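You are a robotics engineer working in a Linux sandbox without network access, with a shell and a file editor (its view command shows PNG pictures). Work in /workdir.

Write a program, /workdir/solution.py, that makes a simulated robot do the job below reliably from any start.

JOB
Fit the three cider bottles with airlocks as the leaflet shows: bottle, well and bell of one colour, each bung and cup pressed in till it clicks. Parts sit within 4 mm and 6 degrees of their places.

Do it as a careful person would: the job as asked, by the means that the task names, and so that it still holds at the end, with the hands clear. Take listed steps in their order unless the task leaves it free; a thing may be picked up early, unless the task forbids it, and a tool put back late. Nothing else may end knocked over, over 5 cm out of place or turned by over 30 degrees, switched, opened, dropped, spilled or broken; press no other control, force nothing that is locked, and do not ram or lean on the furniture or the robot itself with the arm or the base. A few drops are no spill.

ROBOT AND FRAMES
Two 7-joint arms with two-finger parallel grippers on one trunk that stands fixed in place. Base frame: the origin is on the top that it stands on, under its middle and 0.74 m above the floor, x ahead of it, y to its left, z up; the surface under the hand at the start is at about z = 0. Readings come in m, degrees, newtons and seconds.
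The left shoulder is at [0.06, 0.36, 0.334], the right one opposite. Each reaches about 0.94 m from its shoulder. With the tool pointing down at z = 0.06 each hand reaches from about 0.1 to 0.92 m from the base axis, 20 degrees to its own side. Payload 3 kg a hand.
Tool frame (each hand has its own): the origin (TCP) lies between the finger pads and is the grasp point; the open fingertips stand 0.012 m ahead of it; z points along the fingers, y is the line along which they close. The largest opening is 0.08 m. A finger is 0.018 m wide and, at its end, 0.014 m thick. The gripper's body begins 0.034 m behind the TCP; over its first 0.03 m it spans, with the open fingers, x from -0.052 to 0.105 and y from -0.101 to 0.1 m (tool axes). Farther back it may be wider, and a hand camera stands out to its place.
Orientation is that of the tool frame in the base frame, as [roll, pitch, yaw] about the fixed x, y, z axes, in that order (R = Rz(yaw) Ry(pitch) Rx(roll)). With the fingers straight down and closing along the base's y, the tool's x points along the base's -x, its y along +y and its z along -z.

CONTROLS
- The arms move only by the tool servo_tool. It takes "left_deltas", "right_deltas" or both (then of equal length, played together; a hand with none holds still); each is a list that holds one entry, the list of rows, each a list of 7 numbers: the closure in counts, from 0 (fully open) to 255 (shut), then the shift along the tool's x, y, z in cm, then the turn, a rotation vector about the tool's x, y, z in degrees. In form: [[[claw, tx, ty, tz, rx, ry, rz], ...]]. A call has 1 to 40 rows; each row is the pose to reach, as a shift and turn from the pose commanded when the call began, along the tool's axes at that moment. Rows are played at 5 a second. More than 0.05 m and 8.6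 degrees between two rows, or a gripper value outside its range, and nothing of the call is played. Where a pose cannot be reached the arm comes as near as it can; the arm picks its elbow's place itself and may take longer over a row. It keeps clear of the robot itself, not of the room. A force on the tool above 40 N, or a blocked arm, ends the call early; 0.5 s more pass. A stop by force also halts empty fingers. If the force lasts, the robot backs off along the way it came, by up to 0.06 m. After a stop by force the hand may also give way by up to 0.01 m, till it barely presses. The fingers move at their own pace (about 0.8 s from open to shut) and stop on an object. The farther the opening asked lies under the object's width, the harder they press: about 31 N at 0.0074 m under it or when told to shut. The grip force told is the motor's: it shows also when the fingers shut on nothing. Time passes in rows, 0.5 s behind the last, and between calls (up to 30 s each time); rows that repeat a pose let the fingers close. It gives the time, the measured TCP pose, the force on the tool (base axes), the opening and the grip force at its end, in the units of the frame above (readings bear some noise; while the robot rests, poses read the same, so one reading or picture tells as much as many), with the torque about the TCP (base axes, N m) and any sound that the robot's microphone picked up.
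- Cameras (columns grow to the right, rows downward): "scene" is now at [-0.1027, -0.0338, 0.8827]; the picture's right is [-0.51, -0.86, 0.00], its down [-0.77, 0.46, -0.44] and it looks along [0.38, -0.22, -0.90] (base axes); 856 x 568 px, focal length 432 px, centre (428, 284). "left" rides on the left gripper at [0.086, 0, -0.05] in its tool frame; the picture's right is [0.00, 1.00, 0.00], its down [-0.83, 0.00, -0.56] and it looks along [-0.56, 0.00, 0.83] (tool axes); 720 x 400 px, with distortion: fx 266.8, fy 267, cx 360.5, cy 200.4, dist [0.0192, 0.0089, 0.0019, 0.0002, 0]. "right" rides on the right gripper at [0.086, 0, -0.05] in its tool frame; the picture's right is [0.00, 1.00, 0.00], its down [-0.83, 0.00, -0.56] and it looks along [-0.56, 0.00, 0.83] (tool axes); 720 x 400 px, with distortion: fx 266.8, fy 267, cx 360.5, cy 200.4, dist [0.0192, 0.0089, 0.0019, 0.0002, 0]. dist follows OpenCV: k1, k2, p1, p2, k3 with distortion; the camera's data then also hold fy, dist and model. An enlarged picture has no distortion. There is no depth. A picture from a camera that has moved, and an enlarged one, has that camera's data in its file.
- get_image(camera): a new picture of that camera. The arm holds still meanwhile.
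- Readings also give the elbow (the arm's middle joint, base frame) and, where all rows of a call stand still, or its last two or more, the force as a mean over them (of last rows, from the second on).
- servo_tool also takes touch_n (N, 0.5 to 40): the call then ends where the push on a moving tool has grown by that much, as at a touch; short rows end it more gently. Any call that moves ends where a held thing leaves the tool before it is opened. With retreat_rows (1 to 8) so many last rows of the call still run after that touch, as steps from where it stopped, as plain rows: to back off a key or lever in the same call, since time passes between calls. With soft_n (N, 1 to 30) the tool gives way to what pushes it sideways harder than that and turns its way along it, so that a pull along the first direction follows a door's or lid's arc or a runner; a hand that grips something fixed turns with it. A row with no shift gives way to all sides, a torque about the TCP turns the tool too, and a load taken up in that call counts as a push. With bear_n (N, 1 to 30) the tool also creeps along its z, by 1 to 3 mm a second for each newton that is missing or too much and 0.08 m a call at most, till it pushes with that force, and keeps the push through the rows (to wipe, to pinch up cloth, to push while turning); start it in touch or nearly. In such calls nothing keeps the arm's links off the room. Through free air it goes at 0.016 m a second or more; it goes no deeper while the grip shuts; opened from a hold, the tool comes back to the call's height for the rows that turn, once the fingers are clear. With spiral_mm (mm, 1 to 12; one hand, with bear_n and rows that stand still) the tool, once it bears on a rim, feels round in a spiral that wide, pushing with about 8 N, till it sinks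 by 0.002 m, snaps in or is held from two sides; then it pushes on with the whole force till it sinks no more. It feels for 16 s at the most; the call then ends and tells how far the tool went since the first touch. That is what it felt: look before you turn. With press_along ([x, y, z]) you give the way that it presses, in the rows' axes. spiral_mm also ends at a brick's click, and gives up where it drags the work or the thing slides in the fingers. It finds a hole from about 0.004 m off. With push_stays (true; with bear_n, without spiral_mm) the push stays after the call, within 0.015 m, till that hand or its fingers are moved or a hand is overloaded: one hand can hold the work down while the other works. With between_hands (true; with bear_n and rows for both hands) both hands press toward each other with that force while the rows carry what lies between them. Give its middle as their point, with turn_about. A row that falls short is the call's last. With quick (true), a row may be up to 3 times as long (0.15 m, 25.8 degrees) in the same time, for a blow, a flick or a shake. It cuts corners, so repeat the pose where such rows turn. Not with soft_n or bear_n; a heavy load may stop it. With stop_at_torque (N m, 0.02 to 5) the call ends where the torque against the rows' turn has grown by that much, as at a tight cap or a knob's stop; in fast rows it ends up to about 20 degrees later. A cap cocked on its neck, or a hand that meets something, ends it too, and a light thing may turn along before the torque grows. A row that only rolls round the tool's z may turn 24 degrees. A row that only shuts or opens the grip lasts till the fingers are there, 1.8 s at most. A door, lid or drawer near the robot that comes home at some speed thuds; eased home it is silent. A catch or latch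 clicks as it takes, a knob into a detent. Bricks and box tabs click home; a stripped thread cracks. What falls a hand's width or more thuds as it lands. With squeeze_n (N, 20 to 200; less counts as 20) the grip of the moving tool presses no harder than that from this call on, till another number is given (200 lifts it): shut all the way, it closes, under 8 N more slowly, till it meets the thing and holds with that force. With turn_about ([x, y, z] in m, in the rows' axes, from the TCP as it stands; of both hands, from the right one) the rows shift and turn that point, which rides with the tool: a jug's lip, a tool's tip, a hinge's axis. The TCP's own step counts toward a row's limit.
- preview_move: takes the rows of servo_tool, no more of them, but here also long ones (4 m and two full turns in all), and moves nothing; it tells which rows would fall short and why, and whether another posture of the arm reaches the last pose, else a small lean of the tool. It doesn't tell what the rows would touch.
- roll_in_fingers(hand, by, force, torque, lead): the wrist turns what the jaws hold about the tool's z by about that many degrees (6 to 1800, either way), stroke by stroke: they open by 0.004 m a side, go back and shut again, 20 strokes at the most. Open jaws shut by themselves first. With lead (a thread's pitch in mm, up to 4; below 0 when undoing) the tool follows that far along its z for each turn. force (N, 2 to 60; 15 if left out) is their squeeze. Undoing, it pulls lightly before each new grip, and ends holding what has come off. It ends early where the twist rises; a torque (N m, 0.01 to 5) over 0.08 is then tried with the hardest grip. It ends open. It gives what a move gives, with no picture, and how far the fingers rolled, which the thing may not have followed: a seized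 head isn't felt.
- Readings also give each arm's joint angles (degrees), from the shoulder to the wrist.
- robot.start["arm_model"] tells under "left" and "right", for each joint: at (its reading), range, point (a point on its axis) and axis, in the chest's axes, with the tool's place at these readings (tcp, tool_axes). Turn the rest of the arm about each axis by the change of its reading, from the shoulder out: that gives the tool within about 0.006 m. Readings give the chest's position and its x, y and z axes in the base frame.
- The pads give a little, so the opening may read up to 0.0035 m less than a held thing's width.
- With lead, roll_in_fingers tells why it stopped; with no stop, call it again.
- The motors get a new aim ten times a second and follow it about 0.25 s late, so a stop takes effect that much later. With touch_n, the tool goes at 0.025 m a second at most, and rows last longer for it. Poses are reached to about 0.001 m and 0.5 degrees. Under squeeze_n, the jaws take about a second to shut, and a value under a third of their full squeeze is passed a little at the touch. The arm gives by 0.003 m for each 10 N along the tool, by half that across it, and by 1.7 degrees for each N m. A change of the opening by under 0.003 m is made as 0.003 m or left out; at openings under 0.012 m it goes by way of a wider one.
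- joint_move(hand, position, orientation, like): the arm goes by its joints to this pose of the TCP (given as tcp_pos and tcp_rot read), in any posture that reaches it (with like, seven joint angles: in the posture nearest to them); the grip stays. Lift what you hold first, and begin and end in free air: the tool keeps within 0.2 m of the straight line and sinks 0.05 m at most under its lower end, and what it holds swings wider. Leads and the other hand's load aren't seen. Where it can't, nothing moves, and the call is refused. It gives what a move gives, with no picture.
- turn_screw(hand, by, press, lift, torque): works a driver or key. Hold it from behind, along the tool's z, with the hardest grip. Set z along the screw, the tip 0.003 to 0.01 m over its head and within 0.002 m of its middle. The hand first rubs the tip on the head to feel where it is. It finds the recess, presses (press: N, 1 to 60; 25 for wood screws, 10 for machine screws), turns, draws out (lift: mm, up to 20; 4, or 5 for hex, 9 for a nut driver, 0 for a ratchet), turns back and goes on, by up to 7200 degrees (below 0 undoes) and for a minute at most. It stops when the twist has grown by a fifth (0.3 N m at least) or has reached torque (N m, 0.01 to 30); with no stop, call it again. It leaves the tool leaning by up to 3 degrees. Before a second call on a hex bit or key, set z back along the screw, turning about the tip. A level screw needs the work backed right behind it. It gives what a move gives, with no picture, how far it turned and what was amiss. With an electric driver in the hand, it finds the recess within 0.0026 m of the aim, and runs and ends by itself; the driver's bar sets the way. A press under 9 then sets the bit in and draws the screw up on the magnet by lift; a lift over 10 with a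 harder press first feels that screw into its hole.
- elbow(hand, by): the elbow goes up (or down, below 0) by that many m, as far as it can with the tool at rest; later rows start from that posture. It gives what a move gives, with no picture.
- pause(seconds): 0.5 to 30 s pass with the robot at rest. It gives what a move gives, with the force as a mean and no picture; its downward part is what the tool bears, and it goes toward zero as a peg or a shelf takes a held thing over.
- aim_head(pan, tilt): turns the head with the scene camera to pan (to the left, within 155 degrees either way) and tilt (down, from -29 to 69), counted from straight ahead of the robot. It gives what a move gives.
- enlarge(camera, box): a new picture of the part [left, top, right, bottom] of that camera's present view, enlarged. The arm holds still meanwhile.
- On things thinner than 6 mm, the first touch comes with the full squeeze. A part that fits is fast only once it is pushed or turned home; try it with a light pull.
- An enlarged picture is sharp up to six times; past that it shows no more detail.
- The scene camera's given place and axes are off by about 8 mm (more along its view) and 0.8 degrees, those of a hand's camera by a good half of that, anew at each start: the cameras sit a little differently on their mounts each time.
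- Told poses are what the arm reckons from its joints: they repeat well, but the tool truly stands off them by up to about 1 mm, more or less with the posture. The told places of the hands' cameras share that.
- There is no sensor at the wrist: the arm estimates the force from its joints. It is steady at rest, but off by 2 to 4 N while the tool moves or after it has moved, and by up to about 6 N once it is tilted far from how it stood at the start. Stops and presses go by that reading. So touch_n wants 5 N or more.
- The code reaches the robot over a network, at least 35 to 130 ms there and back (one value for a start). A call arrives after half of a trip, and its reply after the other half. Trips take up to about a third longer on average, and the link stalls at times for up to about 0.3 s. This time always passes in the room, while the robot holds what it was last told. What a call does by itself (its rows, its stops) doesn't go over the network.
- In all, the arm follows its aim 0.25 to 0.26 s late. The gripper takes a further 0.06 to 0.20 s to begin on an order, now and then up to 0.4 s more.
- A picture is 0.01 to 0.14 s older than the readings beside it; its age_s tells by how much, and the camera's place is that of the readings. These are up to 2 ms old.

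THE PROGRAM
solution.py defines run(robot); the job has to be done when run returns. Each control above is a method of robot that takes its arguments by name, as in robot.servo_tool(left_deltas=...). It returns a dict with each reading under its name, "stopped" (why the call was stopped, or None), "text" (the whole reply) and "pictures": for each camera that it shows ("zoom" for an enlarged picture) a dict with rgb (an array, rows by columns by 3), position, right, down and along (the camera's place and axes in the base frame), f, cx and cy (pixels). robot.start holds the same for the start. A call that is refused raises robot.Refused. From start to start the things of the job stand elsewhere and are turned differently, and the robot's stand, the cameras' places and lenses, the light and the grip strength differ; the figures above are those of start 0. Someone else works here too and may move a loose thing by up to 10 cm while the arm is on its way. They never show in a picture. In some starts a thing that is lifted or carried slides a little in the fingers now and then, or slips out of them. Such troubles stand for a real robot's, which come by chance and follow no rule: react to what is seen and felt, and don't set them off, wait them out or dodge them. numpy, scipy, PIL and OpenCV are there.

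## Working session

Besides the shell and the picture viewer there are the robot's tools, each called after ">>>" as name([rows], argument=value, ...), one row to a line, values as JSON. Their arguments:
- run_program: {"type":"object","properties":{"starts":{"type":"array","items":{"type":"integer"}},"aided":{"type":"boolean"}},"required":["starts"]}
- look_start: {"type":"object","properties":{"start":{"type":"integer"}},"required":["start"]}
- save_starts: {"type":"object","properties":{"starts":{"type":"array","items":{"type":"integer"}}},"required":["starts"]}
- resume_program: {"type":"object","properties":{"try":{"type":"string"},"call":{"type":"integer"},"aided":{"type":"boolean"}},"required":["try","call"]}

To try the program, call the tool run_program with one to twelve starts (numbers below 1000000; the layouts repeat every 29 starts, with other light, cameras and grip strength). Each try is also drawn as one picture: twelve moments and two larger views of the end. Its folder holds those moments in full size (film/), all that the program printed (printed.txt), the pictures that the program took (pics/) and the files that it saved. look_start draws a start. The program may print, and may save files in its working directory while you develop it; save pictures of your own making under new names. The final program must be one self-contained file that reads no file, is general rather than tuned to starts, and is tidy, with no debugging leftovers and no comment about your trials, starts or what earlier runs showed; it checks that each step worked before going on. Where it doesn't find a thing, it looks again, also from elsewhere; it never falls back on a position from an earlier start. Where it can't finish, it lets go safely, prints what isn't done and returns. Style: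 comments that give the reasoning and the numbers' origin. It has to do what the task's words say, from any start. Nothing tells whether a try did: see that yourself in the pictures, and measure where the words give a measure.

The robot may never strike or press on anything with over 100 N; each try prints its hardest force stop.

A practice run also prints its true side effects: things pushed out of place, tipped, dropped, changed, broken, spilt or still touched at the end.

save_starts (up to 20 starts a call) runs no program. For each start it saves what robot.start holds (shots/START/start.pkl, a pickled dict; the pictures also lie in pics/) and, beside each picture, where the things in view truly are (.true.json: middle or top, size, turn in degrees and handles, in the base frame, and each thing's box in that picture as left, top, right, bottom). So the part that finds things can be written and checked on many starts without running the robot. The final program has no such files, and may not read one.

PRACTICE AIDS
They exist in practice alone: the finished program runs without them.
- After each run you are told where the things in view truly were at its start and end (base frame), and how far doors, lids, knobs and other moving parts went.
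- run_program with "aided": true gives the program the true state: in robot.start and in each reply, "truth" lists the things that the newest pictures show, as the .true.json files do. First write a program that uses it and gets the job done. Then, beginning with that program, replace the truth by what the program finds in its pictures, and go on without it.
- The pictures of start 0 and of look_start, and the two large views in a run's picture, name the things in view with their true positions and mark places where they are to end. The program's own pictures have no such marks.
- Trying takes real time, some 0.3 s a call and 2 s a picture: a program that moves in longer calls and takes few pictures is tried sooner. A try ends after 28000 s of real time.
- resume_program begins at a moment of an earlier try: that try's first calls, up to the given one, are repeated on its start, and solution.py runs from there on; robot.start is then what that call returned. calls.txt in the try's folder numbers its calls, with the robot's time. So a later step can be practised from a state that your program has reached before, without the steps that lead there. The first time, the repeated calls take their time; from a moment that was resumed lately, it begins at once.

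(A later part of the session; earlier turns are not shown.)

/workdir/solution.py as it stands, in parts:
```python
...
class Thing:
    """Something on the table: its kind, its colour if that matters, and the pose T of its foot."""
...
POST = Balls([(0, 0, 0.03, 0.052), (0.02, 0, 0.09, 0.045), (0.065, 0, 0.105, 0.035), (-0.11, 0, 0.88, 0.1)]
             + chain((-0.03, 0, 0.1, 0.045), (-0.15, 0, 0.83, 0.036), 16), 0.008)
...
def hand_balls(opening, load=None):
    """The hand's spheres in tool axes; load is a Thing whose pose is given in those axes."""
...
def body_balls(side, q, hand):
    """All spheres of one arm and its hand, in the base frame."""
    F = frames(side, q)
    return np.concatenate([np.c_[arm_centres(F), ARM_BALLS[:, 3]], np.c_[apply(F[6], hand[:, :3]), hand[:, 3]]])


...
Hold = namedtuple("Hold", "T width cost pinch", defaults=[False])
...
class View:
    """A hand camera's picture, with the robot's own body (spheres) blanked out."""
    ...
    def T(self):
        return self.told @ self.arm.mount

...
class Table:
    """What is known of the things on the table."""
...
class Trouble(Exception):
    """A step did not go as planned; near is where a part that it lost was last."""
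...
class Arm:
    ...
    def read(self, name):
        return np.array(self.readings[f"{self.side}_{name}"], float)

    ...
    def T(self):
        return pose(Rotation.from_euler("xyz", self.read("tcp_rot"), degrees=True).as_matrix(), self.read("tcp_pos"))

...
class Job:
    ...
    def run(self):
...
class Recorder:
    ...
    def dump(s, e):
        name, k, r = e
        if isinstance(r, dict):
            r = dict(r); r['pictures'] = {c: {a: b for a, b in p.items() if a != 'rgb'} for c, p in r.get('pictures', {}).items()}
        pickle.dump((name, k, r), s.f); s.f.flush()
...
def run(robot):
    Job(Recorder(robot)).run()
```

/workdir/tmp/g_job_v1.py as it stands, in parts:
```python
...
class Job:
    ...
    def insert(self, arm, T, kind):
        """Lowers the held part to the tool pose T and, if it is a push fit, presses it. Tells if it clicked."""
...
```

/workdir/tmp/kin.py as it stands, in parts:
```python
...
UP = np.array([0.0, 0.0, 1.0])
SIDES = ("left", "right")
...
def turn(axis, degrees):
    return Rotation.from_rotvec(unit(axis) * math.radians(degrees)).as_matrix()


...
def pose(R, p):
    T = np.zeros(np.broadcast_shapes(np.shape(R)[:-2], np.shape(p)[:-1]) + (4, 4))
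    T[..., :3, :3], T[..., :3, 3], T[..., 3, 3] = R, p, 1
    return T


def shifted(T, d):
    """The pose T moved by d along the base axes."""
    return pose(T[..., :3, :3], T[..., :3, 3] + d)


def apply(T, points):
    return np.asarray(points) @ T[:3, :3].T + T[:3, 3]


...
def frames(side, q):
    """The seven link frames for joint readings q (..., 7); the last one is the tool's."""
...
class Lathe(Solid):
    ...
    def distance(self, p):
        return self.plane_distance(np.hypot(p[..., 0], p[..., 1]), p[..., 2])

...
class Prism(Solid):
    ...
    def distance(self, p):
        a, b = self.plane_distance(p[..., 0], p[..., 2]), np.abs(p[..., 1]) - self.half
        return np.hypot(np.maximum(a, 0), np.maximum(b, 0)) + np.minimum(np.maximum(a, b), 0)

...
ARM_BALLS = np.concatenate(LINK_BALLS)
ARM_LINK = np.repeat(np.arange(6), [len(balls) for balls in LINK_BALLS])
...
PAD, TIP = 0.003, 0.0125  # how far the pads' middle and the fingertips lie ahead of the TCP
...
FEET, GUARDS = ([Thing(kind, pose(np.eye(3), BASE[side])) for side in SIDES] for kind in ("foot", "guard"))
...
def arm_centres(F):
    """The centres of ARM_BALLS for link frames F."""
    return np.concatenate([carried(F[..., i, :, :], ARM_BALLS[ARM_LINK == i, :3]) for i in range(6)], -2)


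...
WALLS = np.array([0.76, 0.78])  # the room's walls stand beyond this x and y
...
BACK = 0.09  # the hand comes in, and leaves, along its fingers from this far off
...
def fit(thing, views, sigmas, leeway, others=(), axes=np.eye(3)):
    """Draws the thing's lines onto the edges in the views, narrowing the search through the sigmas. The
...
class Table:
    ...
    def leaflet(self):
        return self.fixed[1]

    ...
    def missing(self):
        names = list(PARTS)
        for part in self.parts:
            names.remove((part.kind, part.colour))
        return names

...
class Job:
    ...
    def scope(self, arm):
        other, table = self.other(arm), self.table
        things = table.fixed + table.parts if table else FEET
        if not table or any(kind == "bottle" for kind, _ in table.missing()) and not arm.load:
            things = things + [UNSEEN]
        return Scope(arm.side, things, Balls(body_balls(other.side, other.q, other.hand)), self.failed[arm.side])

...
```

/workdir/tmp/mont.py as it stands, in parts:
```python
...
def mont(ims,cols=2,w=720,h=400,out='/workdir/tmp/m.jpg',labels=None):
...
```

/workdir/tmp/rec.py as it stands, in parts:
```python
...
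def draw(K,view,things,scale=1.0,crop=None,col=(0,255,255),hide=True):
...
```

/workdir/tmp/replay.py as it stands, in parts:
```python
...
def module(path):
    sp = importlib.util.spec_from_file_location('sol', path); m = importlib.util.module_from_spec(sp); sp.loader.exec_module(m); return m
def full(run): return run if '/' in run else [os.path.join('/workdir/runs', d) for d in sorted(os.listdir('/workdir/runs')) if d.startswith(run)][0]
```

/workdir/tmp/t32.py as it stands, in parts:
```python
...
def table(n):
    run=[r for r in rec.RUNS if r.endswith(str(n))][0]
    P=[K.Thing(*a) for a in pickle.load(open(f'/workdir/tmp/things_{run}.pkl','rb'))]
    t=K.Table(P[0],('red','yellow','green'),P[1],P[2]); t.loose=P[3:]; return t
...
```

```bash
cd /workdir && cat > src/dev_snap.py <<'EOF'
def snapshot(job, n, tag, f):
    th = lambda t: t and (t.kind, t.T, t.colour)
    t = job.table
    if t:
        pickle.dump(dict(n=n, tag=tag, colours=t.colours, fixed=[th(x) for x in t.fixed[:3]], loose=[th(x) for x in t.loose],
            seated={k: th(v) for k, v in t.seated.items()}, failed=job.failed, passed=job.passed, active=job.active.side,
            readings={k: v for k, v in job.active.readings.items() if k != 'pictures'},
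            arms={s: dict(claw=a.claw, hold=a.hold and tuple(a.hold), load=th(a.load), mount=a.mount, grey=a.grey) for s, a in job.arms.items()}), f); f.flush()
EOF
cat > tmp/state.py <<'EOF'
"""state.py RUN : replay and write snap.pkl;  load(run, n, K) -> Job at that snapshot"""
import sys, os, pickle; sys.path.insert(0,'/workdir/tmp')
import rec, replay, numpy as np
def path(run):
    p=replay.full(run)+'/snap.pkl'
    return p if os.path.exists(p) else '/workdir/tmp/snap_'+os.path.basename(replay.full(run))+'.pkl'
def make(run,stop=None):
    d=replay.full(run); m=replay.module(d+'/solution.py'); m.dev=lambda *a:None
    ns={'pickle':pickle}; exec(open('/workdir/src/dev_snap.py').read(),ns); f=open(path(run),'wb')
    R=replay.Rep(rec.load(d),stop); job=m.Job(R)
    tr=m.Job.transfer
    def t(s,*a): ns['snapshot'](s,R.n,'move',f); return tr(s,*a)
    m.Job.transfer=t; init=m.Trouble.__init__
    def i(s,text,near=None): init(s,text,near); ns['snapshot'](job,R.n,text,f)
    m.Trouble.__init__=i
    try: job.run()
    except replay.End as e: print(run,e)
def snaps(run):
    f=open(path(run),'rb'); out=[]
    while True:
        try: out.append(pickle.load(f))
        except EOFError: return out
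def load(run,n,K,k=0):
    s=[x for x in snaps(run) if x['n']>=n][k]; print('snapshot',s['n'],s['tag'])
    job=K.Job(type('R',(),{'start':s['readings']})); th=lambda a:a and K.Thing(*a)
    F=[th(a) for a in s['fixed']]; t=job.table=K.Table(F[0],s['colours'],F[1],F[2])
    t.loose=[th(a) for a in s['loose']]; t.seated={k:th(v) for k,v in s['seated'].items()}
    job.failed,job.passed,job.active=s['failed'],s['passed'],job.arms[s['active']]
    for side,a in s['arms'].items():
        arm=job.arms[side]; arm.claw,arm.hold,arm.load,arm.mount,arm.grey=a['claw'],a['hold'] and K.Hold(*a['hold']),th(a['load']),a['mount'],a['grey']
    return job
def views(run,job,K,lo,hi):
    L=rec.load(replay.full(run),rgb=False); import glob,cv2
    files=sorted(glob.glob(replay.full(run)+'/pics/*.png'),key=lambda f:int(os.path.basename(f).split('_')[0]))[3:]
    R=dict(L[0][2]); V=[]
    for n,(name,k,r) in enumerate(L[1:],1):
        if not isinstance(r,dict): continue
        fn=[files.pop(0) for c in r['pictures']]
        if name=='enlarge' and lo<=n<=hi:
            arms={s:K.Arm(None,s,dict(R)) for s in K.SIDES}; a=arms[k['camera']]; a.mount,a.grey=job.arms[a.side].mount,job.arms[a.side].grey
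            p=dict(r['pictures']['zoom'],rgb=np.ascontiguousarray(cv2.imread(fn[0])[:,:,::-1]))
            body=np.concatenate([K.POST.balls]+[K.body_balls(b.side,b.q,K.hand_balls(b.opening)) for b in arms.values()])
            if p['f']>1.1*K.FOCAL: body=body[np.linalg.norm(body[:,:3]-(a.T@K.CAMERA)[:3,3],axis=1)-body[:,3]<.25]
            v=K.View(p,a,body); v.n,v.file=n,fn[0]; V.append(v)
        elif name not in('enlarge','preview_move'): R.update(r)
    return V
if __name__=='__main__':
    for r in sys.argv[1:]: make(r)
EOF
export OMP_NUM_THREADS=1 OPENBLAS_NUM_THREADS=1; (timeout 550 python3 tmp/state.py 026_start297 026_start299 026_start291 > tmp/o1.txt 2>&1 &) ; timeout 560 python3 tmp/state.py 026_start298 026_start300 026_start290 > tmp/o2.txt 2>&1; cat tmp/o1.txt tmp/o2.txt | grep -v Trying; ls -la tmp/snap_*
```

```text
All three bottles are fitted with their airlocks.
All three bottles are fitted with their airlocks.
All three bottles are fitted with their airlocks.
-rw-r--r-- 1 agent agent 193657 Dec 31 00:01 tmp/snap_026_start290.pkl
-rw-r--r-- 1 agent agent 237953 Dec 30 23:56 tmp/snap_026_start297.pkl
-rw-r--r-- 1 agent agent 427013 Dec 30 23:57 tmp/snap_026_start298.pkl
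-rw-r--r-- 1 agent agent 442699 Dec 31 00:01 tmp/snap_026_start299.pkl
-rw-r--r-- 1 agent agent 371020 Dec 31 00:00 tmp/snap_026_start300.pkl
```

```bash
cd /workdir; cat > tmp/u1.py <<'EOF'
import sys; sys.path.insert(0,'/workdir/tmp')
import kin as K, state, numpy as np
from kin import *
np.set_printoptions(precision=3,suppress=True,linewidth=160)
def who(sc,T,hb):
    P=apply(T,hb[:,:3]); ds=[((o.distance(P)-hb[:,3]-o.berth),getattr(o,'kind','balls')) for o in (POST,*GUARDS,sc.other,*sc.obstacles)]+[(2*(P[:,2]-hb[:,3]),'table')]
    return [(float(a),b,c) for a,b,c in sorted((round(d.min()*1000,1),k,int(d.argmin())) for d,k in ds)[:3]]
if __name__=='__main__':
  for run,n in (('026_start297',250),('026_start298',300)):
    j=state.load(run,n,K); print(j.table.missing(), j.arms['left'].q, j.arms['right'].q)
    arm=j.arms['right']; part=[p for p in j.table.loose if p.kind=='bottle']; print([(str(p),p.centre) for p in part])
    T=j.failed['right'][-1] if j.failed['right'] else shifted(arm.T,BACK*arm.T[:3,2])
    T=shifted(arm.T,BACK*arm.T[:3,2])
    for z in (0,.055,.11): print(who(j.scope(arm),shifted(T,z*UP),hand_balls(.03)))
EOF
export OMP_NUM_THREADS=1 OPENBLAS_NUM_THREADS=1; python3 tmp/u1.py
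```

```text
snapshot 253 the red bottle lies otherwise than planned for
[] [-55.1 -34.9   0.1 115.    0.2 100.1 -45. ] [  9.6  37.   64.2 117.2 -17.4  27.5 -42.7]
[('red bottle', array([0.222, 0.304, 0.084]))]
[(-8.4, 'bottle', 25), (26.0, 'guard', 8), (29.4, 'balls', 13)]
[(2.7, 'balls', 13), (19.5, 'bottle', 35), (26.0, 'guard', 8)]
[(-11.7, 'balls', 8), (36.9, 'guard', 8), (55.8, 'bottle', 35)]
snapshot 308 move
[] [ 40.4  14.1  30.8 112.7  -8.8  55.6 -59.5] [-55.2 -35.    0.2 115.    0.   99.9 -45.2]
[('green bottle', array([0.221, 0.256, 0.084]))]
[(257.5, 'guard', 38), (262.6, 'balls', 8), (277.5, 'foot', 38)]
[(272.2, 'balls', 8), (298.3, 'guard', 38), (315.8, 'foot', 38)]
[(289.5, 'balls', 8), (343.1, 'guard', 38), (358.4, 'foot', 38)]
```

```bash
cd /workdir && awk '/^\[631\] MOVE/,/^\[760\]/' runs/026_start298/dev.txt | cut -c1-170; echo; awk '/^\[634\] MOVE/,0' runs/026_start300/dev.txt | cut -c1-190 | head -50
```

```text
[631] MOVE red bell at [ 0.176 -0.475  0.028] tilt 0 -> red right cost 1.1 slant 75 h 51.5 cpu 131
[640] t=776 relocate red bell  sup 0.75
[643] t=779 relocate red bell  sup 0.73
[643] t=779 relocate red bell  sup 0.74
[646] t=781 relocate red bell  sup 0.66
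[646] t=781 relocate red bell  sup 0.71
[649] t=785 held sup 0.59 slant 95 h 53.4 y -0.6/-0.02 w 0.0166 g 40.9 
[655] t=792 held sup 0.47 slant 92 h 53.3 y -0.7/-0.03 w 0.0166 g 41.1 
[658] t=793 held sup 0.49 slant 93 h 53.3 y -0.8/-0.03 w 0.0166 g 41.0 
[660] t=794 line_up base 
[661] servo_tool ['stopped in row 5 (right hand): TOUCH']
[662] servo_tool ['the right tool went since the first touch: [0.0049, -0.0018, -0.0002]']
[663] servo_tool ['stopped in row 3 (right hand): TOUCH']
[663] t=814 enter False short [ 5.  -1.2 32.7] F [-0.7 -0.7  4.8]
[667] t=818 held sup 0.52 slant 92 h 53.1 y -0.6/-0.02 w 0.0166 g 40.4 
[670] t=819 held sup 0.49 slant 92 h 53.1 y -0.6/-0.02 w 0.0166 g 40.3 
[672] t=820 line_up base 
[673] servo_tool ['stopped in row 5 (right hand): TOUCH']
[674] servo_tool ['the right tool went since the first touch: [-0.0018, -0.0046, 0.0006]']
[675] servo_tool ['stopped in row 3 (right hand): TOUCH']
[675] t=840 enter False short [-2.4 -5.6 33.1] F [ 1.  -1.  -0.5]
[678] t=842 held sup 0.43 slant 93 h 53.2 y -0.8/-0.03 w 0.0166 g 41.1 
[681] t=844 held sup 0.48 slant 92 h 53.3 y -0.7/-0.03 w 0.0166 g 41.5 
[683] t=845 line_up base 
[684] servo_tool ['stopped in row 6 (right hand): TOUCH']
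[685] servo_tool ['the right tool went since the first touch: [-0.0028, -0.0044, 0.0007]']
[686] servo_tool ['stopped in row 3 (right hand): TOUCH']
[686] t=865 enter False short [-2.1 -5.  32.8] F [ 0.  -0.7  0.1]
TROUBLE the red bell does not find its hole None
TROUBLE no way is found for the right arm None
TROUBLE no way is found for the right arm None
TROUBLE no way is found for the right arm None
TROUBLE no way is found for the right arm None
TROUBLE no way is found for the right arm None
TROUBLE no way is found for the right arm None
[696] t=876 held sup 0.36 slant 92 h 53.1 y -0.6/-0.02 w 0.0166 g 41.4 
[699] servo_tool ['stopped in row 4 (right hand): TOUCH']
TROUBLE the red bell meets something before it is down None
[702] t=882 held sup 0.48 slant 91 h 52.8 y -0.4/-0.01 w 0.0166 g 40.6 
[705] servo_tool ['stopped in row 5 (right hand): TOUCH']
[708] t=889 relocate red bell  sup 0.71
[708] MOVE yellow bell at [0.361 0.381 0.028] tilt 0 -> yellow left cost 1.2 slant 30 h 54.0 cpu 136
[727] t=913 relocate yellow bell  sup 0.76
[730] t=915 relocate yellow bell  sup 0.71
[730] t=915 relocate yellow bell  sup 0.73
[733] t=917 relocate yellow bell  sup 0.69
[733] t=917 relocate yellow bell  sup 0.68
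[736] t=920 held sup 0.63 slant 30 h 55.1 y -0.2/-0.00 w 0.0166 g 41.3 
[744] t=930 held sup 0.60 slant 29 h 54.9 y -0.0/0.00 w 0.0166 g 40.9 
[747] t=932 held sup 0.61 slant 30 h 54.7 y -0.3/-0.00 w 0.0166 g 40.8 
[749] t=933 line_up base 
[750] servo_tool ['stopped in row 15 (left hand): TOUCH']
[755] press 11 steps 5 above floor 2.1 F [-0.2 -1.6  1.2]
[756] servo_tool ['the left tool went since the first touch: [-0.0002, -0.0001, -0.0059]', 'stopped in row 2 (left hand): it sank and bears again, or is held from two sid
[757] servo_tool ['stopped in row 2 (left hand): TOUCH']
[757] t=946 enter True short [ 0.2 -0.8 -0.9] F [0.  0.2 1.3]
[760] t=949 proud bell yellow 0.3 sup 0.76 

[634] MOVE red bell at [ 0.461 -0.156  0.018] tilt 77 -> red left cost 1.6 slant 75 h 51.5 cpu 159
[642] t=791 relocate red bell  sup 0.73
[644] servo_tool ['the left forearm leant on something, up to 10 N', 'stops so far: 1', 'stopped in row 3 (left hand): the arm was blocked']
TROUBLE the left hand was held up: stopped in row 3 (left hand): the arm was blocked; the commanded pose is now the measured one None
[645] servo_tool ['the left forearm leant on something, up to 6 N', 'stops so far: 1']
[645] MOVE red bell at [ 0.46  -0.156  0.018] tilt 77 -> red right cost 1.7 slant 90 h 51.5 cpu 160
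[646] joint_move ['stops so far: 1']
[647] joint_move ['stops so far: 1']
[648] joint_move ['stops so far: 1']
[649] joint_move ['stops so far: 1']
[650] joint_move ['stops so far: 1']
[651] joint_move ['stops so far: 1']
[652] joint_move ['stops so far: 1']
[653] joint_move ['stops so far: 1']
[654] joint_move ['stops so far: 1']
[655] joint_move ['stops so far: 1']
[656] servo_tool ['stops so far: 1']
[657] joint_move ['stops so far: 1']
[658] joint_move ['stops so far: 1']
[659] joint_move ['stops so far: 1']
[660] joint_move ['stops so far: 1']
[661] joint_move ['stops so far: 1']
[662] joint_move ['stops so far: 1']
[663] joint_move ['stops so far: 1']
[664] t=820 relocate red bell  sup 0.71
[666] servo_tool ['stops so far: 1']
[667] t=822 relocate red bell  sup 0.77
[667] t=822 relocate red bell  sup 0.73
[669] servo_tool ['stops so far: 1']
[670] t=824 relocate red bell  sup 0.71
[670] t=824 relocate red bell  sup 0.74
[671] servo_tool ['stops so far: 1']
[672] servo_tool ['stops so far: 1']
[673] t=828 held sup 0.80 slant 109 h 51.3 y 0.0/0.00 w 0.0165 g 28.8 
[674] joint_move ['stops so far: 1']
[675] joint_move ['stops so far: 1']
[676] joint_move ['stops so far: 1']
[677] joint_move ['stops so far: 1']
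[678] joint_move ['stops so far: 1']
[679] joint_move ['stops so far: 1']
[680] t=835 held sup 0.68 slant 95 h 49.5 y -0.1/-0.00 w 0.0165 g 28.7 
[680] t=835 line_up base 
[681] servo_tool ['stops so far: 1']
[682] joint_move ['stops so far: 1']
[683] joint_move ['stops so far: 1']
[684] joint_move ['stops so far: 1']
[685] t=840 held sup 0.75 slant 95 h 46.8 y -0.1/0.00 w 0.0165 g 29.1 
[687] servo_tool ['stops so far: 1']
[688] t=841 held sup 0.81 slant 95 h 47.9 y -0.1/0.00 w 0.0165 g 29.1 
[690] servo_tool ['stops so far: 1']
```

```bash
cd /workdir && cat > tmp/u2.py <<'EOF'
import sys; sys.path.insert(0,'/workdir/tmp')
import kin as K, state, numpy as np, mont, cv2
run,lo,hi=sys.argv[1],int(sys.argv[2]),int(sys.argv[3])
j=state.load(run,lo,K) if len(sys.argv)<5 else None
import rec,replay,glob,os
L=rec.load(replay.full(run),rgb=False)
files=sorted(glob.glob(replay.full(run)+'/pics/*.png'),key=lambda f:int(os.path.basename(f).split('_')[0]))[3:]
out=[]
for n,(name,k,r) in enumerate(L[1:],1):
    if isinstance(r,dict):
        fn=[files.pop(0) for c in r['pictures']]
        if name=='enlarge' and lo<=n<=hi: out.append((n,fn[0]))
print([n for n,_ in out]); out=out[:12]
mont.mont([cv2.imread(f) for _,f in out],3 if len(out)>4 else 2,*((480,267) if len(out)>4 else (640,356)),labels=[n for n,_ in out])
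EOF
python3 tmp/u2.py 026_start298 640 668 x
```

```text
[640, 643, 646, 649, 655, 658, 667]
```

View /workdir/tmp/m.jpg

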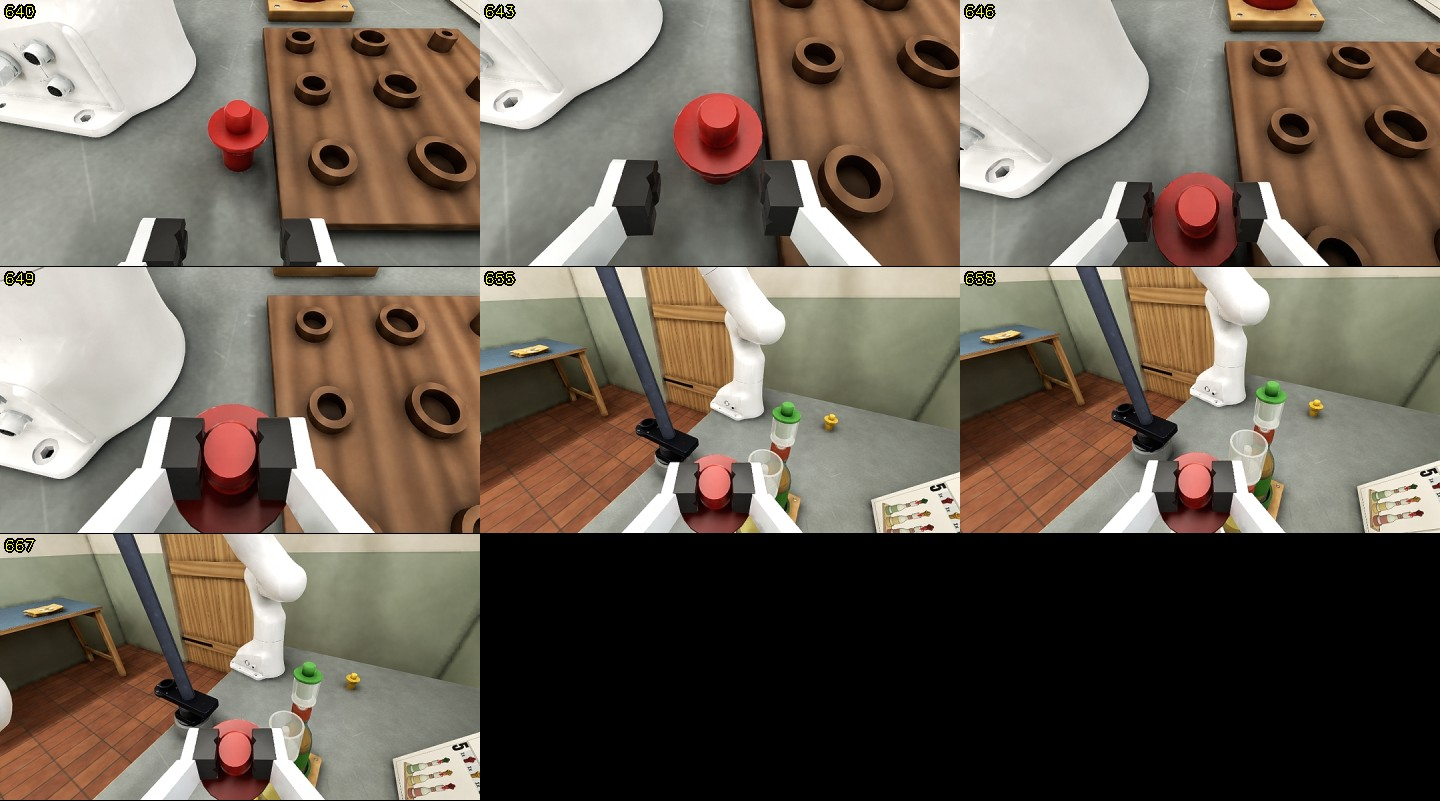

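```bash
cd /workdir && cat > tmp/u3.py <<'EOF'
import sys; sys.path.insert(0,'/workdir/tmp')
import kin as K, state, numpy as np, mont, cv2, rec
from kin import *
ims=[];lab=[]
for run,n0,ns,kind,slants in (('026_start298',631,(646,649,655),'bell',(75,92)),('026_start300',645,(670,673,680),'bell',(90,109))):
    j=state.load(run,n0,K)
    for n in ns:
        v=state.views(run,j,K,n,n)[0]
        for sl in slants:
            R=turn([0,1,0],180-sl); T=pose(R,PAD*UP-R@(0.0515*UP))
            p,s=fit(Thing(kind,v.tool@T),[v],(0.002,0.001,0.0005),(0.0012,0.0004,0.0012,.7,1,.7),axes=v.tool[:3,:3])
            h=np.linalg.inv(v.tool)@p.T
            ims.append(rec.draw(K,v,[p],330,(p.centre+.01*p.axis,.035))); lab.append(f'{n} sl{math.degrees(math.atan2(h[0,2],-h[2,2])):.0f} s{s:.2f} '+str(np.round((apply(h,.0515*UP)-PAD*UP)*1000,1)))
mont.mont(ims,4,330,330,labels=lab)
EOF
python3 tmp/u3.py
```

```text
snapshot 631 move
snapshot 645 move
```

View /workdir/tmp/m.jpg

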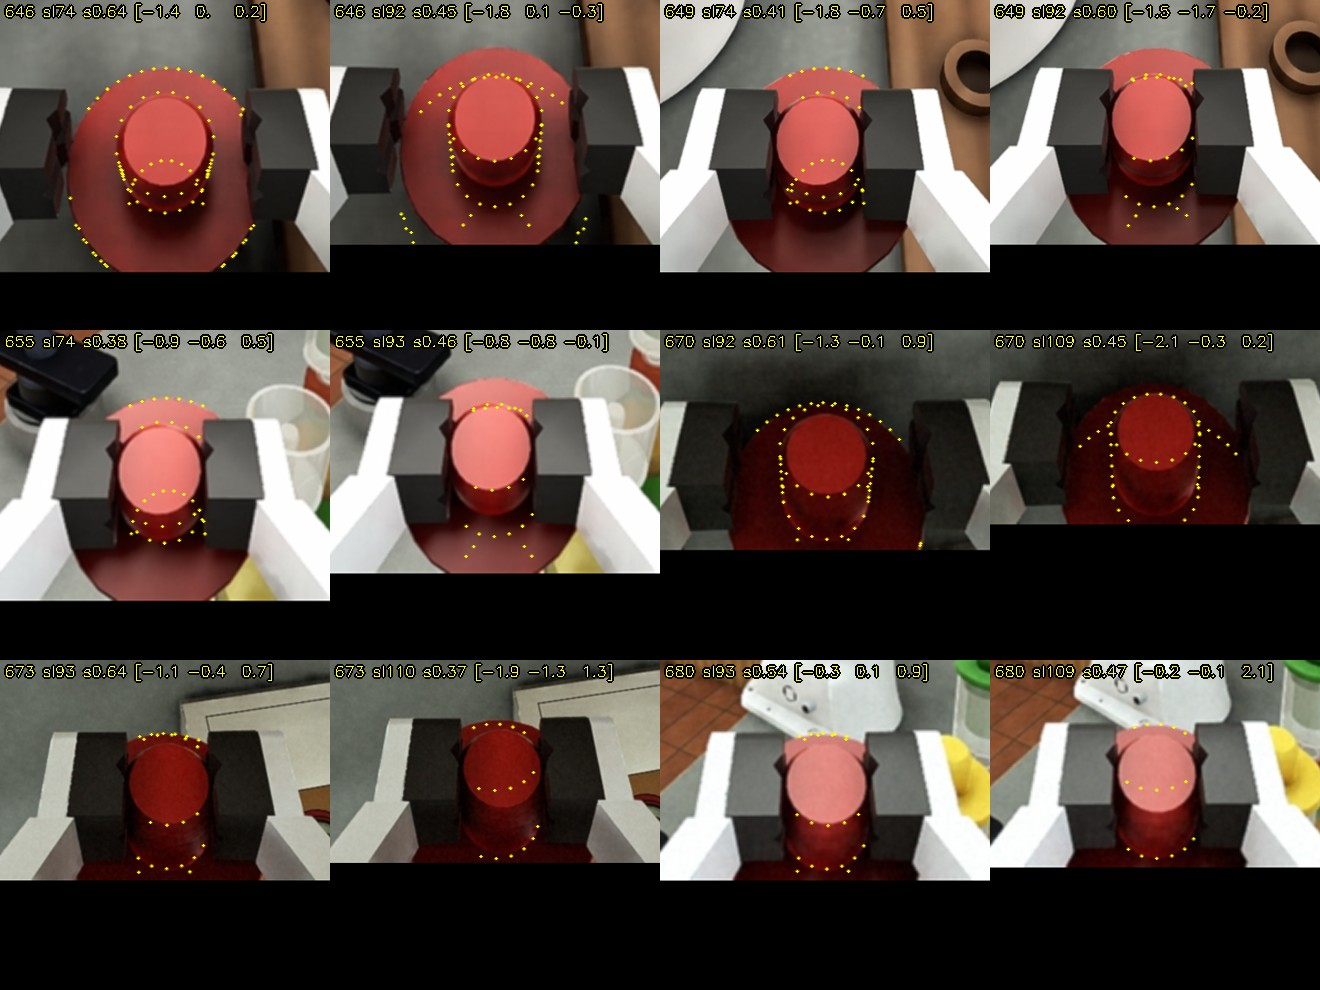

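```bash
cd /workdir && awk '/^\[688\]/,0' runs/026_start300/dev.txt | grep -v "\['stops so far: 1'\]" | cut -c1-190 | head -50; echo; awk '/^\[363\] MOVE/,0' runs/026_start299/dev.txt | grep -v "\['stops so far: 1'\]"| cut -c1-190 | uniq | head -40; echo; awk '/^\[234\] MOVE/,/^\[25[0-9]\] MOVE/' runs/026_start290/dev.txt | cut -c1-330 | head; awk '/^\[304\] MOVE/,/^\[3[3-9][0-9]\] MOVE/' runs/026_start290/dev.txt | cut -c1-200 | head -12
```

```text
[688] t=841 held sup 0.81 slant 95 h 47.9 y -0.1/0.00 w 0.0165 g 29.1 
[690] t=842 line_up base 
[691] servo_tool ['stops so far: 1', 'stopped in row 3 (right hand): TOUCH']
[692] servo_tool ['the right tool went since the first touch: [0.0048, -0.0027, -0.0023]', 'stops so far: 1']
[693] servo_tool ['stops so far: 1', 'stopped in row 3 (right hand): TOUCH']
[693] t=862 enter False short [ 5.8 -1.7 33.4] F [-1.6 -0.4  0.8]
[696] t=864 held sup 0.82 slant 95 h 44.0 y -0.1/0.00 w 0.0168 g 28.9 
[699] t=866 held sup 0.82 slant 97 h 40.0 y 0.0/0.00 w 0.0168 g 29.5 
TROUBLE the right hand was held up: None None
TROUBLE no way is found for the right arm None
TROUBLE no way is found for the right arm None
TROUBLE no way is found for the right arm None
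TROUBLE no way is found for the right arm None
TROUBLE no way is found for the right arm None
TROUBLE no way is found for the right arm None
TROUBLE no way is found for the right arm None
TROUBLE no way is found for the right arm None
TROUBLE no way is found for the right arm None
TROUBLE no way is found for the right arm None
TROUBLE no way is found for the right arm None
TROUBLE no way is found for the right arm None
TROUBLE no way is found for the right arm None
[703] servo_tool ['stops so far: 1', 'stopped in row 8 (right hand): TOUCH']
[704] servo_tool ['heard: thud', 'stops so far: 1']
TROUBLE the red bell had to be left where it was [ 0.2684 -0.1002  0.2838]
[712] MOVE red bell at [0.156 0.213 0.044] tilt 28 -> red right cost 2.6 slant 30 h 54.0 cpu 164
TROUBLE the red bell is no longer where it was [0.156  0.213  0.0439]
[721] REFUSED joint_move it found no way there; nothing moved
TROUBLE joint_move is refused for the right arm: it found no way there; nothing moved None
[734] MOVE red bell at [0.156 0.247 0.018] tilt 77 -> [0.375 0.259 0.028] right cost 7.2 slant -52 h 28.0 cpu 171
[744] t=925 relocate red bell  sup 0.58
[747] t=927 relocate red bell  sup 0.60
[747] t=927 relocate red bell  sup 0.58
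[750] t=929 relocate red bell  sup 0.60
[750] t=929 relocate red bell  sup 0.60
[753] t=933 held sup 0.55 slant -97 h 26.7 y 26.7/-1.00 w 0.0554 g 29.0 
[762] t=944 held sup 0.62 slant 50 h 28.6 y 28.5/-1.00 w 0.0554 g 29.2 
[768] t=951 relocate red bell  sup 0.69
[768] MOVE red bell at [0.371 0.268 0.018] tilt 77 -> red left cost 1.9 slant 75 h 51.5 cpu 178
[789] t=977 relocate red bell  sup 0.72
[792] t=979 relocate red bell  sup 0.71
[792] t=979 relocate red bell  sup 0.72
[795] t=982 relocate red bell  sup 0.61
[795] t=982 relocate red bell  sup 0.66
[798] t=985 held sup 0.53 slant 73 h 53.2 y 0.1/0.00 w 0.0168 g 29.0 
[808] t=997 held sup 0.48 slant 78 h 52.7 y 0.0/-0.00 w 0.0168 g 29.5 
[811] t=998 held sup 0.47 slant 77 h 52.8 y 0.0/-0.00 w 0.0168 g 28.6 
[813] t=1000 line_up base 
[814] servo_tool ['stops so far: 1', 'stopped in row 14 (left hand): TOUCH']
[819] press 11 steps 5 above floor 3.9 F [0.2 1.  3.4]

[363] MOVE bung at [0.269 0.072 0.032] tilt 0 -> green right cost 4.6 slant 60 h 32.5 cpu 72
[364] servo_tool ['stops so far: 1, the hardest at 40 N']
[365] joint_move ['stops so far: 1, the hardest at 40 N']
[366] joint_move ['stops so far: 1, the hardest at 40 N']
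[367] joint_move ['stops so far: 1, the hardest at 40 N']
[368] joint_move ['stops so far: 1, the hardest at 40 N']
[369] joint_move ['stops so far: 1, the hardest at 40 N']
[370] joint_move ['stops so far: 1, the hardest at 40 N']
[371] joint_move ['stops so far: 1, the hardest at 40 N']
[372] t=422 relocate bung  sup 0.80
[374] servo_tool ['stops so far: 1, the hardest at 40 N']
[375] t=424 relocate bung  sup 0.78
[375] t=424 relocate bung  sup 0.79
[377] servo_tool ['stops so far: 1, the hardest at 40 N']
[378] t=426 relocate bung  sup 0.77
[378] t=426 relocate bung  sup 0.78
[379] servo_tool ['stops so far: 1, the hardest at 40 N']
[380] servo_tool ['stops so far: 1, the hardest at 40 N']
[381] t=429 held sup 0.49 slant 64 h 30.8 y -0.4/-0.00 w 0.0207 g 37.5 
[382] joint_move ['stops so far: 1, the hardest at 40 N']
[383] joint_move ['stops so far: 1, the hardest at 40 N']
[384] joint_move ['stops so far: 1, the hardest at 40 N']
[385] joint_move ['stops so far: 1, the hardest at 40 N']
[386] joint_move ['stops so far: 1, the hardest at 40 N']
[387] t=435 held sup 0.48 slant 64 h 31.0 y -0.2/-0.00 w 0.0207 g 37.7 
[389] servo_tool ['stops so far: 1, the hardest at 40 N']
[390] t=437 held sup 0.66 slant 60 h 28.1 y 0.2/-0.00 w 0.0258 g 38.6 
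[392] servo_tool ['stops so far: 1, the hardest at 40 N']
[392] t=438 line_up base 
[393] servo_tool ['stops so far: 1, the hardest at 40 N', 'stopped in row 7 (right hand): TOUCH']
[394] servo_tool ['stops so far: 1, the hardest at 40 N']
[395] servo_tool ['stops so far: 1, the hardest at 40 N']
[396] servo_tool ['stops so far: 1, the hardest at 40 N']
[397] servo_tool ['stops so far: 1, the hardest at 40 N']
[398] servo_tool ['stops so far: 1, the hardest at 40 N']
[398] press 11 steps 5 above floor 2.9 F [-3.4 -1.4 -0.7]
[399] servo_tool ['the right tool went since the first touch: [0.002, 0.005, -0.0024]', 'stops so far: 1, the hardest at 40 N']
[400] servo_tool ['heard: snap', 'stops so far: 1, the hardest at 40 N', 'stopped in row 4 (right hand): TOUCH']
[400] t=462 enter True short [2.2 5.  5.7] F [-3.7 -1.1  1.5]
[401] servo_tool ['stops so far: 1, the hardest at 40 N']

[234] MOVE yellow bottle at [ 0.065 -0.177  0.083] tilt 0 -> yellow left cost 0.8 slant -15 h 156.0 cpu 64
[244] t=300 relocate yellow bottle  sup 0.66
[247] t=302 relocate yellow bottle  sup 0.69
[247] t=302 relocate yellow bottle  sup 0.68
[250] t=304 relocate yellow bottle  sup 0.71
[250] t=304 relocate yellow bottle  sup 0.70
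[253] t=308 held sup 0.68 slant -15 h 155.9 y 0.0/-0.00 w 0.0287 g 44.1 
[255] REFUSED joint_move it found no way there; nothing moved
TROUBLE joint_move is refused for the left arm: it found no way there; nothing moved None
[256] REFUSED joint_move it found no way there; nothing moved
[304] MOVE bung at [ 0.305 -0.585  0.031] tilt 0 -> green right cost 0.8 slant 15 h 26.5 cpu 70
[322] t=385 relocate bung  sup 0.78
TROUBLE the bung is no longer where it was [ 0.3045 -0.586   0.031 ]
[330] MOVE bung at [ 0.183 -0.712  0.016] tilt 0 -> green right cost 0.6 slant 15 h 26.5 cpu 72
```

```bash
cd /workdir && cat > tmp/u4.py <<'EOF'
from u1 import *
def whoarm(j,arm,q=None):
    sc=j.scope(arm); F=frames(arm.side,arm.q if q is None else q); P=arm_centres(F); k=ARM_LINK>=2
    ds=[((o.distance(P)-ARM_BALLS[:,3]-o.berth)+9*~k,getattr(o,'kind','balls')) for o in (POST,*GUARDS,sc.other,*sc.obstacles)]+[((P[:,2]-ARM_BALLS[:,3])+9*~k,'table'),((WALLS-P[:,:2]).min(1)-ARM_BALLS[:,3],'wall')]
    return [(float(a),b,c,P[c]) for a,b,c in sorted((round(d.min()*1000,1),k,int(d.argmin())) for d,k in ds)[:3]]
if __name__=='__main__':
    j=state.load('026_start300',644,K); arm=j.arms['left']; print(arm.q,arm.T,whoarm(j,arm),who(j.scope(arm),arm.T,arm.hand)); print(j.table.leaflet.T)
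    import rec,replay
    L=rec.load(replay.full('026_start300'),rgb=False)
    for n in range(638,647):
        nm,k,r=L[n]
        if 'left_joint angles' in r: print(n,nm,r['left_joint angles'],r['left_tcp_pos'],k.get('like') and np.round(k['like'],1),whoarm(j,arm,np.array(r['left_joint angles']))[0])
EOF
cd tmp; python3 u4.py
```

```text
snapshot 644 the left hand was held up: stopped in row 3 (left hand): the arm was blocked; the commanded pose is now the measured one
[ 31.7  36.2  23.5 107.8 -24.   39.3  67.1] [[-0.998  0.045  0.035  0.436]
 [ 0.045  0.999 -0.005 -0.154]
 [-0.035 -0.003 -0.999  0.096]
 [ 0.     0.     0.     1.   ]] [(38.0, 'cup', 19, array([ 0.398, -0.071,  0.301])), (49.8, 'bell', 19, array([ 0.398, -0.071,  0.301])), (50.9, 'cup', 19, array([ 0.398, -0.071,  0.301]))] [(24.3, 'bottle', 20), (32.3, 'bung', 20), (36.9, 'bell', 43)]
[[ 0.998  0.063  0.001  0.618]
 [-0.063  0.998 -0.     0.068]
 [-0.001  0.     1.     0.003]
 [ 0.     0.     0.     1.   ]]
638 joint_move [13.9, 4.1, 36.7, 106.3, -31.4, 45.4, -0.9] [0.5188, -0.119, 0.4541] [ 22.4   3.7  27.9 106.3 -30.2  45.1  -1.9] (209.1, 'foot', 7, array([0.076, 0.356, 0.569]))
639 joint_move [17.5, 14.4, 35.1, 106.9, -29.9, 44.3, 22.4] [0.51, -0.1404, 0.3445] [ 19.3  14.1  33.  106.9 -28.9  44.1  21.7] (167.2, 'bell', 19, array([ 0.403, -0.034,  0.512]))
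640 joint_move [24.7, 24.1, 29.3, 107.7, -26.9, 42.6, 44.9] [0.4812, -0.1542, 0.2305] [ 24.7  24.2  29.3 107.5 -26.4  42.8  44.3] (97.4, 'bell', 19, array([ 0.409, -0.055,  0.419]))
641 joint_move [31.0, 34.1, 24.6, 108.0, -22.9, 41.3, 66.5] [0.4347, -0.155, 0.1156] [ 30.1  34.2  25.6 108.1 -23.9  41.6  66.9] (40.1, 'cup', 19, array([ 0.396, -0.072,  0.321]))
644 servo_tool [31.7, 36.2, 23.5, 107.8, -24.0, 39.3, 67.1] [0.4358, -0.1543, 0.0963] None (38.0, 'cup', 19, array([ 0.398, -0.071,  0.301]))
645 servo_tool [31.2, 34.1, 24.3, 108.2, -22.9, 41.0, 66.3] [0.4348, -0.1544, 0.1145] None (39.5, 'cup', 19, array([ 0.396, -0.071,  0.32 ]))
646 joint_move [27.3, 27.7, 18.9, 114.2, -22.0, 46.2, 56.1] [0.4838, -0.0498, 0.1215] [ 27.   27.9  19.3 114.  -22.5  46.5  56.3] (70.8, 'bell', 19, array([ 0.435, -0.003,  0.336]))
```

```bash
cd /workdir && ls runs/026_start300/film; cat > tmp/u5.py <<'EOF'
from u4 import *
import rec,replay
L=rec.load(replay.full('026_start300'),rgb=False)
for n in (641,643,644,645): print(n,L[n][0],L[n][1] if n==644 else '',L[n][2]['text'][:900]); print()
j=state.load('026_start300',644,K); arm=j.arms['left']; F=frames('left',arm.q); print(np.c_[arm_centres(F),ARM_BALLS[:,3]])
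for p in j.table.parts+j.table.fixed: print(p,p.centre)
print(j.arms['right'].q)
EOF
cd tmp; python3 u5.py
```

```text
00_0s.png
01_33s.png
02_54s.png
03_118s.png
04_166s.png
05_265s.png
06_326s.png
07_452s.png
08_618s.png
09_803s.png
10_911s.png
11_1035s.png
641 joint_move  t: 790.6
left_tcp_pos: [0.4347, -0.155, 0.1156]
left_tcp_rot: [-179.9, 1.9, 177.4]
left_contact_force: [1.8, 0.2, 3.2]
left_ft_torque: [0.0, 0.39, -0.01]
left_gripper_width: 0.0357
left_grip_force: 0.1
left_joint angles: [31.0, 34.1, 24.6, 108.0, -22.9, 41.3, 66.5]
left_elbow: [0.247, 0.2071, 0.5541]
right_tcp_pos: [0.254, -0.6367, 0.581]
right_tcp_rot: [-180.0, 0.0, 170.1]
right_contact_force: [-0.6, 0.3, -1.8]
right_ft_torque: [-0.03, -0.07, -0.12]
right_gripper_width: 0.036
right_grip_force: 0.0
right_joint angles: [-55.0, -35.0, 0.0, 115.1, 0.0, 100.0, -45.0]
right_elbow: [-0.005, -0.267, 0.6401]
chest position: [0.0, -0.0, 0.334]
chest axes: [[1.0, 0.0, 0.0], [0.0, 1.0, 0.0], [0.0, 0.0, 1.0]]
head pan, tilt: [-7.7, 61.0]

643 preview_move  every row is in reach

644 servo_tool {'left_deltas': [[[140, 0.017937664106659756, 0.00034046418260560984, 1.3573636553708708, -0.024639991538142773, -0.031322639914083246, 0.010532584216207508], [140, 0.03587532821331951, 0.0006809283652112197, 2.7147273107417416, -0.04927998307628555, -0.06264527982816649, 0.021065168432415016], [140, 0.05381299231997927, 0.0010213925478168295, 4.072090966112612, -0.07391997461442831, -0.09396791974224974, 0.031597752648622524], [140, 0.07175065642663903, 0.0013618567304224394, 5.429454621483483, -0.0985599661525711, -0.12529055965633298, 0.04213033686483003]]]} t: 792.3
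left_tcp_pos: [0.4358, -0.1543, 0.0963]
left_tcp_rot: [-179.8, 2.0, 177.4]
left_contact_force: [0.9, 0.0, 2.9]
left_ft_torque: [0.01, 0.24, 0.16]
left_gripper_width: 0.0357
left_grip_force: 0.0
left_joint angles: [31.7, 36.2, 23.5, 107.8, -24.0, 39.3, 67.1]
left_elbow: [0.2531, 0.202, 0.544]
right_tcp_pos: [0.2541, -0.6366, 0.581]
right_tcp_rot: [-180.0, 0.0, 170.1]
right_contact_force: [-0.6, 0.2, -1.8]
right_ft_torque: [-0.03, -0.08, -0.13]
right_gripper_width: 0.036
right_grip_force: 0.0
right_joint angles: [-55.0, -35.0, 0.0, 115.0, 0.0, 100.0, -45.0]
right_elbow: [-0.005, -0.267, 0.6401]
left joints allow a turn about the tool's z of: [300.0, -100.0]
the left forearm leant on something, up to 10 N
chest position: [0.0, -0.0, 0.334]
chest axes: [[1.0, 0.0, 0.0001], [0.0, 1.0, 0.0], [-0.0001, 0.0, 1.0]]
head pan, tilt: [-7.7, 61.0]
stops so far: 1
stopped in row 3 (left hand)

645 servo_tool  t: 793.1
left_tcp_pos: [0.4348, -0.1544, 0.1145]
left_tcp_rot: [-179.9, 2.0, 177.3]
left_contact_force: [0.3, -0.7, 2.0]
left_ft_torque: [0.11, 0.13, 0.04]
left_gripper_width: 0.0357
left_grip_force: 0.1
left_joint angles: [31.2, 34.1, 24.3, 108.2, -22.9, 41.0, 66.3]
left_elbow: [0.2468, 0.207, 0.554]
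right_tcp_pos: [0.2541, -0.6366, 0.581]
right_tcp_rot: [-180.0, 0.0, 170.1]
right_contact_force: [-0.7, 0.2, -1.9]
right_ft_torque: [-0.03, -0.08, -0.11]
right_gripper_width: 0.036
right_grip_force: 0.1
right_joint angles: [-55.0, -35.0, 0.0, 115.0, 0.0, 100.0, -45.0]
right_elbow: [-0.005, -0.267, 0.6401]
left joints allow a turn about the tool's z of: [300.0, -100.0]
the left forearm leant on something, up to 6 N
chest position: [0.0, -0.0, 0.334]
chest axes: [[1.0, 0.0, 0.0], [0.0, 1.0, 0.0], [0.0, 0.0, 1.0]]
head pan, tilt: [-7.7, 61.0]
stops so far: 1

snapshot 644 the left hand was held up: stopped in row 3 (left hand): the arm was blocked; the commanded pose is now the measured one
[[ 0.023  0.3    0.334  0.062]
 [ 0.039  0.326  0.274  0.06 ]
 [ 0.06   0.36   0.204  0.06 ]
 [ 0.097  0.42   0.334  0.062]
 [ 0.111  0.375  0.382  0.06 ]
 [ 0.126  0.331  0.431  0.06 ]
 [ 0.15   0.304  0.479  0.058]
 [ 0.179  0.287  0.524  0.062]
 [ 0.241  0.262  0.532  0.062]
 [ 0.297  0.237  0.531  0.06 ]
 [ 0.21   0.166  0.558  0.06 ]
 [ 0.265  0.139  0.545  0.062]
 [ 0.326  0.105  0.525  0.062]
 [ 0.341  0.067  0.477  0.062]
 [ 0.391  0.051  0.44   0.055]
 [ 0.43   0.034  0.406  0.043]
 [ 0.456  0.013  0.372  0.038]
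 [ 0.47  -0.013  0.338  0.043]
 [ 0.475 -0.042  0.304  0.053]
 [ 0.398 -0.071  0.301  0.056]
 [ 0.413 -0.113  0.312  0.052]
 [ 0.427 -0.153  0.339  0.048]
 [ 0.429 -0.153  0.288  0.048]]
red bell [ 0.46  -0.156  0.018]
green bottle [0.273 0.101 0.1  ]
yellow bottle [0.271 0.001 0.1  ]
red bottle [ 0.269 -0.1    0.1  ]
bung [0.272 0.102 0.184]
bung [0.271 0.001 0.185]
bung [ 0.269 -0.101  0.187]
cup [ 0.269 -0.001  0.225]
cup [ 0.269 -0.1    0.225]
cup [0.272 0.1   0.225]
green bell [0.272 0.099 0.254]
yellow bell [ 0.27  -0.     0.256]
rack [0.27  0.    0.023]
leaflet [0.618 0.068 0.135]
board [ 0.304 -0.326  0.016]
foot [0.022 0.36  0.135]
foot [ 0.022 -0.36   0.135]
[-55. -35.   0. 115.   0. 100. -45.]
```

```bash
cd /workdir && cat > tmp/u6.py <<'EOF'
import sys,glob,pickle; sys.path.insert(0,'/workdir/tmp')
import kin as K, numpy as np, cv2, mont
from kin import *
ims=[]
S=sorted(glob.glob('/workdir/shots/*/start.pkl'))
sc=[]
for f in S:
    s=pickle.load(open(f,'rb')); p=s['pictures']['scene']; R=np.stack([p['right'],p['down'],p['along']],1)
    F=frames('left',s['left_joint angles']); c=(arm_centres(F)[17]-p['position'])@R; uv=p['f']*c[:2]/c[2]
    sc.append((np.abs(uv/[428,284]).max(),f))
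for _,f in sorted(sc)[:2]:
    s=pickle.load(open(f,'rb')); p=s['pictures']['scene']; R=np.stack([p['right'],p['down'],p['along']],1); im=np.ascontiguousarray(p['rgb'][:,:,::-1])
    for side in SIDES:
        B=body_balls(side,s[side+'_joint angles'],hand_balls(.08))[:23]
        for b,l in zip(B,ARM_LINK):
            c=(b[:3]-p['position'])@R
            if c[2]>.1 and l>=2: cv2.circle(im,tuple(int(x) for x in p['f']*c[:2]/c[2]+[p['cx'],p['cy']]),int(p['f']*b[3]/c[2]),[(255,0,0),(0,255,0),(0,0,255),(255,0,255)][l-2],1)
    ims.append(im)
mont.mont(ims,2,760,504)
EOF
python3 tmp/u6.py
```

```text
(no output)
```

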